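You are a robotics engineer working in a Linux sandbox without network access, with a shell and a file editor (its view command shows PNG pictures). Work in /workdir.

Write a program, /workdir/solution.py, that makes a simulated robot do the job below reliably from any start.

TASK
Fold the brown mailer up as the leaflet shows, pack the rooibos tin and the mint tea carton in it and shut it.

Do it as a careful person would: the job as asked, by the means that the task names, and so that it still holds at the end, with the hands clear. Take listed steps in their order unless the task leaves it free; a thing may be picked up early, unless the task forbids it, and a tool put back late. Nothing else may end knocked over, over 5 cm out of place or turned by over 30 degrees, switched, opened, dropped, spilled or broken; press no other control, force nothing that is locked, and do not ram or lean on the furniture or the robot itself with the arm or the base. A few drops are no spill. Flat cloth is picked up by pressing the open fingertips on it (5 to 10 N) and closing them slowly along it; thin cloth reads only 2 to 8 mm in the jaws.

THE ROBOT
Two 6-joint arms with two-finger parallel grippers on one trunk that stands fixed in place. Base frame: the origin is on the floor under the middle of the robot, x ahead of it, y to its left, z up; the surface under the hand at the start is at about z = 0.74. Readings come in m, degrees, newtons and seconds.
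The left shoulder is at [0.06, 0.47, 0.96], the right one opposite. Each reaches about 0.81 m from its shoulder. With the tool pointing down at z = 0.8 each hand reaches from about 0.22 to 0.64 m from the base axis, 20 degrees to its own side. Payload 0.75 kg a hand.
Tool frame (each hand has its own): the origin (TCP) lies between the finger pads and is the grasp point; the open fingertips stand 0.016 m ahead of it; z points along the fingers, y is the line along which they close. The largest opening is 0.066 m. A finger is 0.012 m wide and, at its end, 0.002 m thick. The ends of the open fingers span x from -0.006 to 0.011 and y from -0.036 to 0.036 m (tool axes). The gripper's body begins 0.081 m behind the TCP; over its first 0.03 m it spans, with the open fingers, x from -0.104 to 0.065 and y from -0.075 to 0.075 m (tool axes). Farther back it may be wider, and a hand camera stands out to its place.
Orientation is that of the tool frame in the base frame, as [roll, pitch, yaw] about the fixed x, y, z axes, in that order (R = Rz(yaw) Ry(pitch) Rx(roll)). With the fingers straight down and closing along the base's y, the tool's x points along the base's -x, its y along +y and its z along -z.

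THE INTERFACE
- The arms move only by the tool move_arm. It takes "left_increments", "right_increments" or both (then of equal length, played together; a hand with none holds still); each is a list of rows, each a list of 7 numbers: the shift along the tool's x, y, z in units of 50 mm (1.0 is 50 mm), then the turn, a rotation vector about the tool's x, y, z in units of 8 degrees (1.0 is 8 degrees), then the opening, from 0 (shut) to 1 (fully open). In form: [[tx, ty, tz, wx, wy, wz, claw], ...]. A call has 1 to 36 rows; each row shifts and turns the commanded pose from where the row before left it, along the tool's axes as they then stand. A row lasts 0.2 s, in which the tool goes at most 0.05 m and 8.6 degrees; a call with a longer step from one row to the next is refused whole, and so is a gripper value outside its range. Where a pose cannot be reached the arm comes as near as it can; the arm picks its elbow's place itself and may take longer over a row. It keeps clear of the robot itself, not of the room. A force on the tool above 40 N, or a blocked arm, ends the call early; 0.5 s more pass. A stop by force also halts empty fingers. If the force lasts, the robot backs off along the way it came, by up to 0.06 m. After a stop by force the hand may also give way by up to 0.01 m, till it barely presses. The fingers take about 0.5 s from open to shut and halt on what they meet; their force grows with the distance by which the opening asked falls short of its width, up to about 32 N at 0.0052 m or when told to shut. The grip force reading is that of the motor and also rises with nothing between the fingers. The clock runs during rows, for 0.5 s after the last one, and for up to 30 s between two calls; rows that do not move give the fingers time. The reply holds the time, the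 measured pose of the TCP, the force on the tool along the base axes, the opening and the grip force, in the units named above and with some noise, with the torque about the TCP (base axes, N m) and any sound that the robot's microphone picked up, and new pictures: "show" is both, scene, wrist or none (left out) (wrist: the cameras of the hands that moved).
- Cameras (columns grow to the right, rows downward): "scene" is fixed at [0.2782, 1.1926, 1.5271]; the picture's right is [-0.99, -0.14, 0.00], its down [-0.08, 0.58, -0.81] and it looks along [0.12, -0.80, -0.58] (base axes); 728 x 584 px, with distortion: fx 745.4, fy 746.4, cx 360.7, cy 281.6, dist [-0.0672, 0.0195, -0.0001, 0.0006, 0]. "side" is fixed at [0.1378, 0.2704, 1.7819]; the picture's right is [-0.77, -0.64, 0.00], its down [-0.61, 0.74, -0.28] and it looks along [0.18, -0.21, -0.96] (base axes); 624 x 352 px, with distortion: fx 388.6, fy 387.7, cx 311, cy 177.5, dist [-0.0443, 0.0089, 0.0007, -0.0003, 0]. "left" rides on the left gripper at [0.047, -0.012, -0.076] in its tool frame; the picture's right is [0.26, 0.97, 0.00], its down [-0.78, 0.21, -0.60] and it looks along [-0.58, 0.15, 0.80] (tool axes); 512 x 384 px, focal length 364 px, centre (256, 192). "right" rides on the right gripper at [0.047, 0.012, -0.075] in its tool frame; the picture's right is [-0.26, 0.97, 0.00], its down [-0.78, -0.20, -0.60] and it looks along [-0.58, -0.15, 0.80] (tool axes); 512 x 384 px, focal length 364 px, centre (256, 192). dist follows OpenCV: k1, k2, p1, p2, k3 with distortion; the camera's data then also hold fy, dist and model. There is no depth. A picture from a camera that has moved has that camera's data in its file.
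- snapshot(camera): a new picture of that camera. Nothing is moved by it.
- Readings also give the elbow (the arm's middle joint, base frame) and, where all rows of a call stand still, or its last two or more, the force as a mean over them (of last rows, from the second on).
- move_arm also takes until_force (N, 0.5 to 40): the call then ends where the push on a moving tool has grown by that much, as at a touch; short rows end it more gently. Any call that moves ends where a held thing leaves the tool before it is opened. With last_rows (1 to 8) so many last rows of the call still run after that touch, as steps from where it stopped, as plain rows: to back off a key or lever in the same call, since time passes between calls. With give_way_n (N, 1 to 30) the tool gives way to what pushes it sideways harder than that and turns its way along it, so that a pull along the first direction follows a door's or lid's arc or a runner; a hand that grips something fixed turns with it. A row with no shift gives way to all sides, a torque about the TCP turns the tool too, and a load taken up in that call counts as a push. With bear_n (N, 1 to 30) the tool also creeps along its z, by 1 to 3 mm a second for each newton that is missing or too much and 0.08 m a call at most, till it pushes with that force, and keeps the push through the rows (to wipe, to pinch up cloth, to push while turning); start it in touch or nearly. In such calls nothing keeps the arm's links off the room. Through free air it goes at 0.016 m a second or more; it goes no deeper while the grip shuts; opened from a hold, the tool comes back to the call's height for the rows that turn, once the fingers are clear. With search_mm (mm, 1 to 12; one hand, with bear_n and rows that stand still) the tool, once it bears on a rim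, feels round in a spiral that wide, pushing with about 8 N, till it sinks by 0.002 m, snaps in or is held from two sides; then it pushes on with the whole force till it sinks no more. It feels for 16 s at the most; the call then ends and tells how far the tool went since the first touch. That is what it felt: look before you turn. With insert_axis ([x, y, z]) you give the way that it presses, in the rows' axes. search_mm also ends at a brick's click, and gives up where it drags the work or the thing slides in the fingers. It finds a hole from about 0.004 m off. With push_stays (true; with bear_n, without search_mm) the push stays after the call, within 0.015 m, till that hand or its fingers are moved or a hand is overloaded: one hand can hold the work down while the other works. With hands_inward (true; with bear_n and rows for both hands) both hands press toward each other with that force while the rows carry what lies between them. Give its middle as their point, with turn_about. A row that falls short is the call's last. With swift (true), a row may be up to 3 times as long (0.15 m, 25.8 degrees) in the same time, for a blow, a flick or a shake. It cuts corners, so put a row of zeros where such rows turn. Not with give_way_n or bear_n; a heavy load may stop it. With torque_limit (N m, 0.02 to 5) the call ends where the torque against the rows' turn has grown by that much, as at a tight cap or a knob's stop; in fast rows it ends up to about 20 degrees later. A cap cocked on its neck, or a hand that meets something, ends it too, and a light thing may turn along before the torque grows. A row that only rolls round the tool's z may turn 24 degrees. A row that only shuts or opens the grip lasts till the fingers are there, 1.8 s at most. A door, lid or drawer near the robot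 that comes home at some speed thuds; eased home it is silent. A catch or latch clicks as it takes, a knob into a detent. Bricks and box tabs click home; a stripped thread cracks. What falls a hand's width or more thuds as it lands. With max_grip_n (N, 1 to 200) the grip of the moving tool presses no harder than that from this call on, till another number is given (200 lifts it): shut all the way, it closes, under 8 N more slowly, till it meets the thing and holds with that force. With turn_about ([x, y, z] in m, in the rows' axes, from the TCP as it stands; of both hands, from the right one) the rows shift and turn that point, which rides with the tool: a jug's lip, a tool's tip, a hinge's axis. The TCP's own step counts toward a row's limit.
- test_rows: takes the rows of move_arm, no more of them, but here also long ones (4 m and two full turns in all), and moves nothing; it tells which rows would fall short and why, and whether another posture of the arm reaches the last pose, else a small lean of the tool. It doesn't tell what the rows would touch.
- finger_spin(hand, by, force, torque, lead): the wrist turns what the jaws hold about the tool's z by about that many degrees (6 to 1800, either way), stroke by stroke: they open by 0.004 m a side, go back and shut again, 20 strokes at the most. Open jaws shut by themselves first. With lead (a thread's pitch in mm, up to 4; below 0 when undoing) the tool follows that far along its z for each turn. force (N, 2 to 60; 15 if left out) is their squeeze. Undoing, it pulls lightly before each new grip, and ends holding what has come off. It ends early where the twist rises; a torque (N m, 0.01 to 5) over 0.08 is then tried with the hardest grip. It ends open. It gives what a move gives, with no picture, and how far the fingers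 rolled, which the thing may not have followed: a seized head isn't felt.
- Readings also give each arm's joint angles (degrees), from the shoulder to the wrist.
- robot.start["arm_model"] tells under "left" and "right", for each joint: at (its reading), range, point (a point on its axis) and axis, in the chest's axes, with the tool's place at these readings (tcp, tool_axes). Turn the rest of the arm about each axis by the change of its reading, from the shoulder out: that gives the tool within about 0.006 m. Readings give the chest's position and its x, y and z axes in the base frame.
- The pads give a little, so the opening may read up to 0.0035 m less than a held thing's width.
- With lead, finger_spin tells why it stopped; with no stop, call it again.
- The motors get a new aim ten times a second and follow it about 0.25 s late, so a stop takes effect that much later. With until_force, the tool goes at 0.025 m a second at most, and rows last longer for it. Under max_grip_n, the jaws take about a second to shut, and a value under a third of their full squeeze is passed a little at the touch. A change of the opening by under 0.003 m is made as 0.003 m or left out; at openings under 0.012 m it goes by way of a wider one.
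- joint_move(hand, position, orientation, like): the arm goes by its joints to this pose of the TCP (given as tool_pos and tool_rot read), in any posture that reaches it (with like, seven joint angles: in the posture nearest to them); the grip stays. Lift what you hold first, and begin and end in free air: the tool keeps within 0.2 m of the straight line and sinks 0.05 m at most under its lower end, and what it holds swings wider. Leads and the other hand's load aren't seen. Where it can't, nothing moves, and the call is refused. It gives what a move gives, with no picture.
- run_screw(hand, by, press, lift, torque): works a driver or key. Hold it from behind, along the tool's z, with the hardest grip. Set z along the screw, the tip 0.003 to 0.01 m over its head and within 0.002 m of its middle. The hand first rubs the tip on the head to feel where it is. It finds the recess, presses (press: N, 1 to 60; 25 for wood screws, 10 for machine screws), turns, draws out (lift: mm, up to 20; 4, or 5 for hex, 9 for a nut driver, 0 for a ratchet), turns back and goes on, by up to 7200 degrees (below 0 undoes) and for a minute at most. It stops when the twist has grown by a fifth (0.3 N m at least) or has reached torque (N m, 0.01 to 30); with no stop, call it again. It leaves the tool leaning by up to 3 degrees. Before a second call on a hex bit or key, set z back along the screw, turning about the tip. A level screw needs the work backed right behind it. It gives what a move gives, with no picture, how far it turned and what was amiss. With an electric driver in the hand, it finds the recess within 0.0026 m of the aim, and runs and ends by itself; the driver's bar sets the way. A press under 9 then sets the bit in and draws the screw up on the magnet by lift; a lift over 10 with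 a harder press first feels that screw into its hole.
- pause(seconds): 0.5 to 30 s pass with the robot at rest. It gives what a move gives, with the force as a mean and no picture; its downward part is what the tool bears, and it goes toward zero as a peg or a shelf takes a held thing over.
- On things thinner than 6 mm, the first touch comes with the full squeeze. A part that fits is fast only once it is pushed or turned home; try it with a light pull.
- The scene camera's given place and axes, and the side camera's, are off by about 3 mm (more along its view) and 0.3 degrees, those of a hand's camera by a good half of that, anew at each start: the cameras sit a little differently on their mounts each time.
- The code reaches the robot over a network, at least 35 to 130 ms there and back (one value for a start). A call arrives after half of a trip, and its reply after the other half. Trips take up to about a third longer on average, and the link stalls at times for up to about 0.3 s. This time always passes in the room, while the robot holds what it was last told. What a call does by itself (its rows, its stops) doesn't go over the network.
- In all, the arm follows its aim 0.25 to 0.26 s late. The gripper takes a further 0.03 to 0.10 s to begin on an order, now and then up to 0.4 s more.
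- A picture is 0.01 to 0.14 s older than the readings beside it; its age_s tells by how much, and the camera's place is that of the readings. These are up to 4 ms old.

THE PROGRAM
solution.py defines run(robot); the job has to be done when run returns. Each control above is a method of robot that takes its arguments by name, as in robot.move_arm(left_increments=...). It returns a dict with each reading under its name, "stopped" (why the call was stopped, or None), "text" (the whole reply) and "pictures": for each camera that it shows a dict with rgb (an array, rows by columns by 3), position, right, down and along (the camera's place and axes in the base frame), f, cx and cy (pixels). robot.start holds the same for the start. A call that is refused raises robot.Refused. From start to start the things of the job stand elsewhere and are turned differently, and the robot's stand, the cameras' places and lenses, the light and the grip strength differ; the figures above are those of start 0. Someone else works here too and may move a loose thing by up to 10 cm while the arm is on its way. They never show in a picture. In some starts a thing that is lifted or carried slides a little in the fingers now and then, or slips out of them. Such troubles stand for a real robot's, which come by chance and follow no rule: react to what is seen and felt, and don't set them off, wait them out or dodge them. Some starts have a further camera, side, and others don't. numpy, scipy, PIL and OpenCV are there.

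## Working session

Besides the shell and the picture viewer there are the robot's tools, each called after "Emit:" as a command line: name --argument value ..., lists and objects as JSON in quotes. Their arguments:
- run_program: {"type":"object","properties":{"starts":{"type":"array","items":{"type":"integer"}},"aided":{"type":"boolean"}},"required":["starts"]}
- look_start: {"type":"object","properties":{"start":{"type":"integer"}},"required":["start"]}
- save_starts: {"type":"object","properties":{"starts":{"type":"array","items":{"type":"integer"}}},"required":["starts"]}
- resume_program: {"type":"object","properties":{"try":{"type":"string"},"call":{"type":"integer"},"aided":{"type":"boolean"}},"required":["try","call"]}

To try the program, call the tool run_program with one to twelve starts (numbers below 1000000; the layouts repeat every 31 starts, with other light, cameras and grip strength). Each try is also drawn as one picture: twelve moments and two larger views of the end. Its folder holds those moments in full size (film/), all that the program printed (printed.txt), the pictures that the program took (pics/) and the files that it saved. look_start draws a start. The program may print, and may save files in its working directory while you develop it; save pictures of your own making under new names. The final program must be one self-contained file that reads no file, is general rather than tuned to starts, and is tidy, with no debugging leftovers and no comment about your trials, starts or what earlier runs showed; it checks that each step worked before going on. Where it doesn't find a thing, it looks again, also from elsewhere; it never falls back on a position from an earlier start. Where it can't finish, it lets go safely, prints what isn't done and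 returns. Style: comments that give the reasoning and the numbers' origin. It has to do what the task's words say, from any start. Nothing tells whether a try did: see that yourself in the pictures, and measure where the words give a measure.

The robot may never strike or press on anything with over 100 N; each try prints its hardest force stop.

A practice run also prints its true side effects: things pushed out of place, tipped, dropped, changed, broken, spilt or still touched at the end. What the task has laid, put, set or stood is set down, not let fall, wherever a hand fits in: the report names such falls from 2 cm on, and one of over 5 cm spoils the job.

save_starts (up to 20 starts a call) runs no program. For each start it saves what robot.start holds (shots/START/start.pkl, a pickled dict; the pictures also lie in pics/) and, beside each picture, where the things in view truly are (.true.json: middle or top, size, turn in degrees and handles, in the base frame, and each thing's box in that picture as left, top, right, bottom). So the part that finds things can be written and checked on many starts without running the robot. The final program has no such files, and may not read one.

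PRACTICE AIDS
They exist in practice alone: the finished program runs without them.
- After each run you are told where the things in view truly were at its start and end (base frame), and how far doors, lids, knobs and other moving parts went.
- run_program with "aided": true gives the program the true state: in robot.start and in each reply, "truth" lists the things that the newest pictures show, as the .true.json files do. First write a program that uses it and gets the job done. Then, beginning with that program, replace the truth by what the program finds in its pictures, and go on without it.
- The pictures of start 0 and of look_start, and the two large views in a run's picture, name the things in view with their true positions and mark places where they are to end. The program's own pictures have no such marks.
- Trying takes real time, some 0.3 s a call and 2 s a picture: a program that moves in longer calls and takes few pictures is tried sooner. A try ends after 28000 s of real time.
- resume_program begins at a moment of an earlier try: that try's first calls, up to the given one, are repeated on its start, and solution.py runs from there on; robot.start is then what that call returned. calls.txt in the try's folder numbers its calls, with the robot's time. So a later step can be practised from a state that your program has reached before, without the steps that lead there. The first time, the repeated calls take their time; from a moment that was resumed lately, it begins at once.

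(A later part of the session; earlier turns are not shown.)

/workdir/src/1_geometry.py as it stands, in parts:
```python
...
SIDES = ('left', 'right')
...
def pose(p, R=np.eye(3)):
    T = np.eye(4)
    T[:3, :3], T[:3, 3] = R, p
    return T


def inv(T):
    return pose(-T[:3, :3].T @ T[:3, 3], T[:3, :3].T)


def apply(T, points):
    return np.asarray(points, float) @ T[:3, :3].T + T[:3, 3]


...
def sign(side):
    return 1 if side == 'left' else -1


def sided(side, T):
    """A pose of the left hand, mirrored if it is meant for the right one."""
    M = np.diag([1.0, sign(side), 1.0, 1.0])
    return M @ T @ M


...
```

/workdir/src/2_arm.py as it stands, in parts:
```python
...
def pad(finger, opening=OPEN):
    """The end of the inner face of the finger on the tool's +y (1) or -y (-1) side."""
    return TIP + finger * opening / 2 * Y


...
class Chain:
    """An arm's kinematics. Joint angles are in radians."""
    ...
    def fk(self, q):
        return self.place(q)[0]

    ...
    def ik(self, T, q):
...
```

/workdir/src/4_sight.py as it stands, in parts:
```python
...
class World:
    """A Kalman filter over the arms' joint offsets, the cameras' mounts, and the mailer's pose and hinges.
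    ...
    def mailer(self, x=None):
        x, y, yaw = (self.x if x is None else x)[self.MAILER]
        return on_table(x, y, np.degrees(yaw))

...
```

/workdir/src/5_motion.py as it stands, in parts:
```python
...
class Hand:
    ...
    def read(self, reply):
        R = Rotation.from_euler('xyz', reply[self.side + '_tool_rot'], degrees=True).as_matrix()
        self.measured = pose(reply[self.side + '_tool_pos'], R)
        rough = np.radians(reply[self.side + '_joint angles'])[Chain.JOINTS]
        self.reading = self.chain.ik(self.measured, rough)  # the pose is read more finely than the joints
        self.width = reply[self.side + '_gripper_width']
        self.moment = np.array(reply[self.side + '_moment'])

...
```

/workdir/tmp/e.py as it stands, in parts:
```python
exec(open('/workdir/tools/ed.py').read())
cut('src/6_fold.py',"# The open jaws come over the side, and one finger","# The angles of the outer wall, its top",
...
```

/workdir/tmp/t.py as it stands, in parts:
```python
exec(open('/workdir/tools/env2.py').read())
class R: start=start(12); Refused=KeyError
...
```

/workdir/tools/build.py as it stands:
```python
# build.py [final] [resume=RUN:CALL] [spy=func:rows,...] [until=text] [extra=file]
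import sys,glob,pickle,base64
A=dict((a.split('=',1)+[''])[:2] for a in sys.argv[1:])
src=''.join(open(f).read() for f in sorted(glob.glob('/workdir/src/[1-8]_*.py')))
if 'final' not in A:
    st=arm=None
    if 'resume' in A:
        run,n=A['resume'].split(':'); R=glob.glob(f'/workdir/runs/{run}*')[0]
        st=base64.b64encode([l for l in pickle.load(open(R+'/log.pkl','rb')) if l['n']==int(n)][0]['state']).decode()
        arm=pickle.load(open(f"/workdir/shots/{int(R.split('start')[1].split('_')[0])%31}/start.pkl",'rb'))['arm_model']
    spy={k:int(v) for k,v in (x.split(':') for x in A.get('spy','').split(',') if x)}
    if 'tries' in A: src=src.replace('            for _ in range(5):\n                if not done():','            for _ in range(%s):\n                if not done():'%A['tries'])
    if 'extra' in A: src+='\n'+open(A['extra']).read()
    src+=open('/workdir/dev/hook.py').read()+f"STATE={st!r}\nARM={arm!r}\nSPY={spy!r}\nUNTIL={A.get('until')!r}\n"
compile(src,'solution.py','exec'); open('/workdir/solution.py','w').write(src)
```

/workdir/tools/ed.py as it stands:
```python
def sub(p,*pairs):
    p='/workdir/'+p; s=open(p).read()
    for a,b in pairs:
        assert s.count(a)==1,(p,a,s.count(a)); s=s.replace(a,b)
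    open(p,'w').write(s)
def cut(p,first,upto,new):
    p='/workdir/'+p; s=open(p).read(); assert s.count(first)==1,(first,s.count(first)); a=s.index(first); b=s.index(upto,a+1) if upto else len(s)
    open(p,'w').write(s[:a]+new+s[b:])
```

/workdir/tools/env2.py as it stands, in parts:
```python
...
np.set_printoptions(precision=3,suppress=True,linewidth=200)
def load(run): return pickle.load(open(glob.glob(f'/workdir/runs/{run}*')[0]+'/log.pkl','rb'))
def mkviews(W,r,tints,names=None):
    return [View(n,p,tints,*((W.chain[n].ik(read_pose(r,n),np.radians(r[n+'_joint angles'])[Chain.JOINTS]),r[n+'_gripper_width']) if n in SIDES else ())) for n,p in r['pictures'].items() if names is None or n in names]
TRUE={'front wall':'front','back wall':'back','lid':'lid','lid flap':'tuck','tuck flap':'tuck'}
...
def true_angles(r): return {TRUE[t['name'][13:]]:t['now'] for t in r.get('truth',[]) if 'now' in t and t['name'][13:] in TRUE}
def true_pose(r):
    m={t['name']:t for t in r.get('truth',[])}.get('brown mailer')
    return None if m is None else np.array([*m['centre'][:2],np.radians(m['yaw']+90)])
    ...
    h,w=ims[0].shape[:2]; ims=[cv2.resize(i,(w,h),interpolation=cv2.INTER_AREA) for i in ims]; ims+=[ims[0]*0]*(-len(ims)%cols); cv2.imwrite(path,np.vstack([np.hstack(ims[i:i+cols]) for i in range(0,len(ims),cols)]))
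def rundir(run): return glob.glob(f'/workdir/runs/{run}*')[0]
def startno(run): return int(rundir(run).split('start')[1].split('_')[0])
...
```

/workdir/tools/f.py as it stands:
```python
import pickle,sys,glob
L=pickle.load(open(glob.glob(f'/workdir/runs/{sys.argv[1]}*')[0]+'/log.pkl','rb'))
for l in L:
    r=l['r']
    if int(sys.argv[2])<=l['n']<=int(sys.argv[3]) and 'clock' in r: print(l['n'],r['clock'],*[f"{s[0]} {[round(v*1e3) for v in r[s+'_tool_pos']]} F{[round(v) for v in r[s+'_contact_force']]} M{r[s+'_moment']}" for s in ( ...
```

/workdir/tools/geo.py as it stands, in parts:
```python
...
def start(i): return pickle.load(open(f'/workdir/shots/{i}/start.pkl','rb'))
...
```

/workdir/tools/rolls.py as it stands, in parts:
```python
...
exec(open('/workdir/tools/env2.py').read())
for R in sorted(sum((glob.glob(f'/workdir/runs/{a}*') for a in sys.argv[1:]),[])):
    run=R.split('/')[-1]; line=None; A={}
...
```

```bash
cd /workdir && python3 - <<'EOF'
exec(open('/workdir/tools/ed.py').read())
sub('tools/env2.py',("def load(run): return pickle.load(open(glob.glob(f'/workdir/runs/{run}*')[0]+'/log.pkl','rb'))","def load(run): return pickle.load(open(rundir(run)+'/log.pkl','rb'))"),("def rundir(run): return glob.glob(f'/workdir/runs/{run}*')[0]","def rundir(run): return sorted(glob.glob(f'/workdir/runs/{run}*'))[0]"))
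sub('tools/build.py',("R=glob.glob(f'/workdir/runs/{run}*')[0]","R=sorted(glob.glob(f'/workdir/runs/{run}*'))[0]"))
sub('tools/f.py',("open(glob.glob(f'/workdir/runs/{sys.argv[1]}*')[0]","open(sorted(glob.glob(f'/workdir/runs/{sys.argv[1]}*'))[0]"))
EOF
cat > tools/pries.py <<'EOF'
exec(open('/workdir/tools/env2.py').read())
for R in sorted(sum((glob.glob(f'/workdir/runs/{a}*') for a in sys.argv[1:]),[])):
    run=R.split('/')[-1]; L=load(run); W=World(start(startno(run)%31)); out=[]
    for i,l in enumerate(L):
        if l['tag'].startswith('pry') and not L[i-1]['tag'].startswith('pry'):
            wing='wing' in l['tag']; j=i
            while L[j+1]['tag'].startswith('pry'): j+=1
            A=true_angles(L[j]['r']); P=[e for e in L[:i] if 'clock' in e['r']][-1]['r']; r=l['r']; W.x=l['x']
            side=max(SIDES,key=lambda s:np.linalg.norm(np.subtract(r[s+'_tool_pos'],P[s+'_tool_pos'])) if not wing else s=='left')
            def tip(r):
                ch=W.chain[side]; q=ch.ik(pose(r[side+'_tool_pos'],Rotation.from_euler('xyz',r[side+'_tool_rot'],degrees=True).as_matrix()),np.radians(r[side+'_joint angles'])[Chain.JOINTS])
                return apply(sided(side,inv(W.mailer())@ch.fk(q+W.x[W.OFFSETS[side]])),pad(1 if wing else -1))*1e3
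            res=A.get(side+' wing',np.nan) if wing else A.get(side+' inner',np.nan)+A.get(side+' top',np.nan)
            p=tip(r); F=np.subtract(r[side+'_contact_force'],0)*[1,sign(side),1]; m0,m1=true_pose(P),true_pose(L[j]['r']); d=(m1-m0)*[1e3,1e3*sign(side),57*sign(side)] if m0 is not None and m1 is not None else [np.nan]*3
            print(run[:3],run[9:].rjust(2),l['n'],'wing' if wing else side[0]+'sid','res %3.0f'%res,'tip %.0f %.1f %.1f'%(p[0],p[1]-(141.3 if wing else 228.6),p[2]),'F %.0f %.0f %.0f'%tuple(F),'w%.1f'%(r[side+'_gripper_width']*1e3),'box moved %.0f %.0f %.1f'%tuple(d))
EOF
python3 tools/pries.py 083 085
```

```text
083 12 58 wing res  23 tip 184 -4.6 0.1 F -17 21 7 w65.9 box moved 1 0 -1.0
083 12 185 rsid res  20 tip -10 -3.0 -0.5 F -7 13 10 w65.9 box moved 0 -2 -1.0
083 12 211 lsid res  21 tip -12 -2.1 -0.3 F -11 19 9 w65.9 box moved 0 -2 0.0
083 26 64 wing res  27 tip 185 -2.0 -1.4 F -18 22 6 w66.0 box moved 1 2 -1.0
083 26 193 rsid res  17 tip -9 -1.5 -0.4 F -6 15 15 w66.0 box moved 0 -2 -0.0
083 26 219 lsid res  23 tip -12 -2.6 -0.8 F -8 17 10 w66.0 box moved 0 -1 0.0
083  7 72 wing res  25 tip 185 -3.8 -1.8 F -15 18 8 w65.9 box moved 0 1 0.0
083  7 189 rsid res  16 tip -12 -1.3 0.2 F -11 19 13 w65.9 box moved 0 -2 -1.0
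083  7 213 lsid res  21 tip -12 -3.5 -0.8 F -9 16 10 w65.9 box moved 0 -2 0.0
085  0 54 wing res   4 tip 188 -1.1 -0.9 F -18 21 8 w65.9 box moved 1 1 -1.0
085  0 70 wing res  26 tip 188 -2.0 -1.4 F 3 4 12 w65.9 box moved 1 1 -1.0
085  0 209 rsid res  21 tip -13 -2.8 0.6 F -12 19 11 w65.9 box moved 0 -2 -0.0
085  0 234 lsid res  -2 tip -10 -1.8 0.2 F -8 12 5 w65.9 box moved 0 0 0.0
085  0 238 lsid res  -0 tip -10 -0.6 0.3 F -9 13 4 w65.9 box moved 0 -1 0.0
085  0 242 lsid res  -1 tip -10 -0.4 0.3 F -7 12 4 w65.9 box moved 0 0 0.0
085  0 254 lsid res  -1 tip -10 -1.7 0.8 F -7 12 3 w65.9 box moved 0 -1 0.0
085  0 258 lsid res  -0 tip -9 -0.6 0.5 F -7 13 3 w65.9 box moved 0 -1 -1.0
085  0 262 lsid res  18 tip -11 -0.4 0.2 F -5 9 6 w65.9 box moved 0 -1 0.0
085  1 64 wing res  27 tip 187 -3.6 -1.7 F -16 22 6 w66.0 box moved 2 1 -1.0
085  1 186 rsid res  20 tip -15 0.6 -0.5 F -12 22 14 w66.0 box moved 0 -2 -1.0
085  1 213 lsid res  20 tip -16 -0.0 -0.7 F -10 17 8 w66.0 box moved 0 -1 0.0
085 10 69 wing res  26 tip 186 -4.3 -0.3 F -15 20 6 w65.9 box moved 0 0 -2.0
085 10 196 rsid res  15 tip -10 -1.6 -0.6 F -10 17 10 w65.9 box moved 0 -1 -1.0
085  4 54 wing res  26 tip 185 -4.4 -1.3 F -15 20 7 w66.1 box moved 1 1 -1.0
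085  4 171 rsid res  15 tip -11 -2.4 -0.4 F -11 18 13 w66.1 box moved 0 -1 -0.0
085  4 196 lsid res  20 tip -12 -2.1 -0.6 F -5 15 13 w66.1 box moved -1 -1 0.0
085  6 69 wing res   2 tip 186 -2.8 0.3 F -13 19 7 w66.0 box moved 2 1 -1.0
085  6 95 wing res  27 tip 187 -2.8 0.7 F -18 22 11 w66.0 box moved 1 1 -1.0
085  6 214 rsid res  13 tip -13 -3.4 -0.5 F -8 13 5 w66.0 box moved -1 -2 -0.0
085  8 64 wing res  24 tip 185 -3.1 -0.9 F -16 21 9 w66.0 box moved 1 0 -1.0
085  8 181 rsid res  13 tip -13 -2.6 -0.5 F -9 15 6 w66.0 box moved 0 -2 -1.0
085  8 221 lsid res  23 tip -13 -3.1 -0.4 F -10 19 16 w66.0 box moved 0 -3 0.0
085  9 69 wing res  27 tip 186 -2.6 -0.1 F -15 21 8 w66.0 box moved 0 0 -1.0
085  9 196 rsid res  15 tip -11 -2.0 -1.1 F -13 19 12 w66.0 box moved 1 -2 -1.0
085  9 237 lsid res  25 tip -13 -3.0 -0.5 F -6 15 5 w66.0 box moved 0 -2 0.0
```

```bash
cd /workdir && awk '/== lift the front/{n++} n==1' runs/085_start1/out.txt | cut -c1-190; python3 tools/f.py 085_start1 86 90 | cut -c1-200; sed -n '/== fold the right wing/,$p' runs/085_start8/out.txt | cut -c1-170
```

```text
== lift the front wall from #84 t=187
#85 slide<lift_front l -0 197 90 w66.0 r -1 200 87 w66.0
  look ok le+ri+sc mis 0.00 1s box(310 -8 -6) err(-4 -1 0)
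#89 slide<lift_front l -0 198 19 w66.0 r -1 201 20 w66.0
#90 drag<slide l 80 211 19 e -52 -11 -30 w65.3 r 101 186 20 e -74 11 -30 w65.7 | box(393 -2 -3) ODD {'stopped in row 11 (right hand)': 'the force on the tool passed its limit at 40 N (the re
trouble: stopped in row 11 (right hand): the force on the tool passed its limit at 40 N (the readings are from after the stop); the commanded pose is now the measured one
#91 withdraw l 79 211 19 w65.7 r 100 186 20 w65.7
#92 withdraw l -30 249 120 e -6 0 -0 w66.0 | back=83
#93 withdraw r 21 249 120 e -4 -0 -0 w66.0
#94 watch l -30 249 119 e -5 0 -1 w66.0 r 20 249 119 e -5 0 -1 w66.0
  look FAILED le+ri+sc mis 0.98 1s box(310 -8 -6) err(-82 -6 -3) front=42 back=82
  look ok le+ri+sc mis 0.00 2s box(387 -2 -3) err(-5 -0 -0) front=0 back=83
  look ok le+ri+sc mis 0.00 2s box(387 -2 -3) err(-5 -0 -0) front=0 back=83
89 194.6 l [331, 186, 760] F[-1, -1, 10] M[-0.19, -0.52, 0.02] r [292, -204, 760] F[1, 1, 15] M[-0.06, -0.35, -0.03] 
90 197.4 l [413, 190, 759] F[11, -5, 3] M[0.17, 0.33, -0.04] r [395, -199, 760] F[9, 4, 3] M[-0.13, 0.22, 0.03] stopped in row 11 (right hand): the force on the tool passed
== fold the right wing in from #361 t=961
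#362 hold_tray<fold_wing l -25 -4 60 e -1 -4 0 w65.8
#363 hold<hold_tray l -22 -1 29 e -1 -1 -8 w64.3
#364 hold<hold_tray l -24 5 20 e -3 5 -17 w65.7 | rooi(364 58 3 -179) mint(360 -10 3 -178) box(361 -6 3)
#365 hold<hold_tray l -24 6 19 e -4 6 -17 w65.6
#366 pinch<fold_wing r 44 96 120 w49.9 | rooi(355 72 3 171) mint(340 2 3 172) box(342 11 -8) Rwing=4 back=91
#367 pinch<fold_wing r 59 87 120 w0.0 | box(340 11 -9) Rwing=1
#368 fold_wing r 52 175 131 w60.2
#369 fold_wing l 18 245 119 e -0 -4 -1 w65.8 | mint(341 -5 3 167) lid=-1 tuck=54
#370 watch l 17 247 119 w65.8 r -18 249 123 w66.0
  look ok le+ri+sc mis 0.00 1s box(343 11 -9) err(3 0 0) Rwing=3/1
  look ok le+ri+sc mis 0.00 2s box(343 11 -9) err(3 0 -0) Rwing=4/1
== fold the right wing in from #373 t=998
#374 hold_tray<square_tray l -21 -2 58 w65.8
#375 hold<hold_tray l -19 -2 36 w65.9
#376 hold<hold_tray l -19 -1 36 w66.0
#377 drag<square_tray l 18 -18 68 e 2 -5 2 w65.8 | rooi(375 60 3 176) mint(378 -23 3 175) box(368 -3 -3)
#378 square_tray<fold_wing l -2 246 118 e -2 -4 -2 w65.8
#379 watch<square_tray l -2 247 118 e -2 -3 -2 w65.8 r -1 250 121 w66.0
  look ok le+ri+sc mis 0.00 1s box(370 -2 -3) err(2 1 0)
#383 hold_tray<fold_wing l -24 -3 60 w65.8
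#384 hold<hold_tray l -19 -2 35 w66.0
#385 hold<hold_tray l -19 -1 35 w66.0
#386 pinch<fold_wing r 43 96 121 w50.0 | Rwing=103 lid=2
#387 pinch<fold_wing r 58 86 120 w5.8 | Rwing=169 back=89 lid=-2
#388 fold_wing r 51 176 132 w59.7 | Rwing=96
#389 fold_wing l -15 245 117 e -3 -4 -3 w65.8
#390 watch l -13 245 120 e -1 -5 -0 w65.8 r 13 249 122 w65.7
  look ok le+ri+sc mis 0.00 1s box(369 -2 -3) err(2 0 0) Rwing=89/96
== crease the lid from #393 t=1057
#394 lean_lid l -3 -1 181 w65.7 | rooi(369 63 3 176) mint(370 -19 3 174) box(361 -1 -3) tuck=56 lid=24 back=91
#395 lean_lid l -63 -2 108 w66.0 | lid=74
#396 lean_lid l -25 156 198 e -1 -4 -1 w65.8 | box(363 -3 -3) lid=43
#397 watch l -14 246 116 e -2 -3 -4 w65.8 r 10 248 119 w65.7
  look ok le+ri+sc mis 0.00 1s box(366 -2 -3) err(3 1 0) lid=43/43 tuck=59/56 Rwing=90/96
== shut the lid from #400 t=1083
#401 shut_lid l -24 7 161 w44.8 r 97 128 81 w65.7
#402 shut_lid l -22 6 149 w44.9 r 72 7 54 e 1 -3 4 w65.7 | tuck=59 Rinner=98
#403 shut_lid l -25 6 147 w42.3 r 72 10 50 w65.7 | tuck=69 lid=46
#404 shut_lid l -29 4 140 w37.3 r 71 11 48 w65.7 | tuck=88 lid=49
#405 shut_lid l -34 3 132 e -2 -3 -0 w32.4 r 72 11 48 w65.7 | tuck=101 lid=52
#406 shut_lid l -39 3 118 e -3 -3 -4 w32.4 r 72 11 48 w65.7 | rooi(373 61 3 177) tuck=110 lid=60
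#407 shut_lid l -44 4 110 e -2 -3 -4 w32.3 r 72 12 48 w65.7 | lid=64
#408 shut_lid l -48 6 98 e -1 -1 -4 w31.4 r 71 12 47 w65.7 | tuck=112 lid=68
#409 shut_lid l -59 -6 96 e -1 -3 -1 w50.5 r 75 8 54 e 4 -1 4 w65.7 | rooi(366 54 3 176) mint(366 -29 3 174) box(357 -10 -4) tuck=102 lid=72
#410 shut_lid l -58 -7 91 e 2 -4 15 w50.2 | tuck=96 lid=81 Lwing=101
#411 shut_lid l -12 247 119 e -0 -3 -1 w66.0 r 12 249 123 w65.7 | rooi(369 49 3 176) mint(368 -33 3 174) box(358 -13 -4)
#412 watch l -13 249 119 w66.0 r 11 250 121 w65.7
  look ok le+ri+sc mis 0.00 1s box(361 -13 -4) err(3 0 -0) lid=81/81 tuck=90/97 Lwing=95/102 Rwing=90/96
== shut the lid from #415 t=1116
#416 shut_lid l -58 8 85 e -1 2 -5 w38.0 r 96 126 81 e 0 -3 2 w65.7
#417 shut_lid l -55 3 78 e 1 -4 0 w38.4 r 74 9 54 e 3 -1 5 w65.8 | box(360 -14 -4) front=90
#418 shut_lid l -23 6 144 w41.0 r 70 8 49 w65.7 | box(357 -14 -5)
#419 shut_lid l -25 6 139 e 4 -1 -3 w38.0 r 68 8 47 e -3 -1 -2 w65.7 | mint(364 -33 3 174) box(355 -14 -4)
#420 shut_lid l -33 6 130 e 2 0 -4 w32.0 r 66 8 46 e -6 -2 -3 w65.7 | rooi(363 49 3 176) box(353 -13 -4)
#421 shut_lid l -37 6 122 e 4 -1 -5 w32.0 r 65 8 45 e -6 -1 -4 w65.7
#422 shut_lid l -44 7 110 e 3 1 -5 w32.0 r 65 8 45 e -6 -1 -5 w65.7
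#423 shut_lid l -47 6 106 e 5 -0 3 w30.9 r 64 8 45 e -7 -1 -5 w65.7
#424 shut_lid l -50 -6 107 e 8 -3 10 w48.3 r 75 8 53 e 3 -2 4 w65.7 | rooi(343 41 7 179) mint(346 -41 8 177) box(336 -21 -1) TILT4
#425 shut_lid l -45 -6 98 e 15 -3 23 w48.0 | Lwing=111
#426 shut_lid l -18 245 117 e -0 -5 -3 w65.9 r 18 248 121 w65.7 | rooi(341 38 3 179) mint(343 -41 3 177) box(333 -21 -1) Lwing=115
#427 watch l -18 246 117 e -1 -4 -3 w65.9 r 17 248 119 w65.7
  look ok le+ri+sc mis 0.00 1s box(336 -20 -1) err(3 1 -0) lid=83/82 tuck=90/97 Lwing=95/115 Rwing=90/96
  look ok le+ri+sc mis 0.00 1s box(336 -20 -1) err(3 1 -0) lid=83/82 tuck=89/97 Lwing=95/115 Rwing=90/96
done: the mailer is folded, packed and shut
real 08:07:49 828
```

```bash
cd /workdir; wc -l src/*.py
```

```text
  136 src/1_geometry.py
  115 src/2_arm.py
  134 src/3_card.py
  422 src/4_sight.py
  302 src/5_motion.py
  445 src/6_fold.py
  324 src/7_pack.py
   98 src/8_job.py
 1976 total
```

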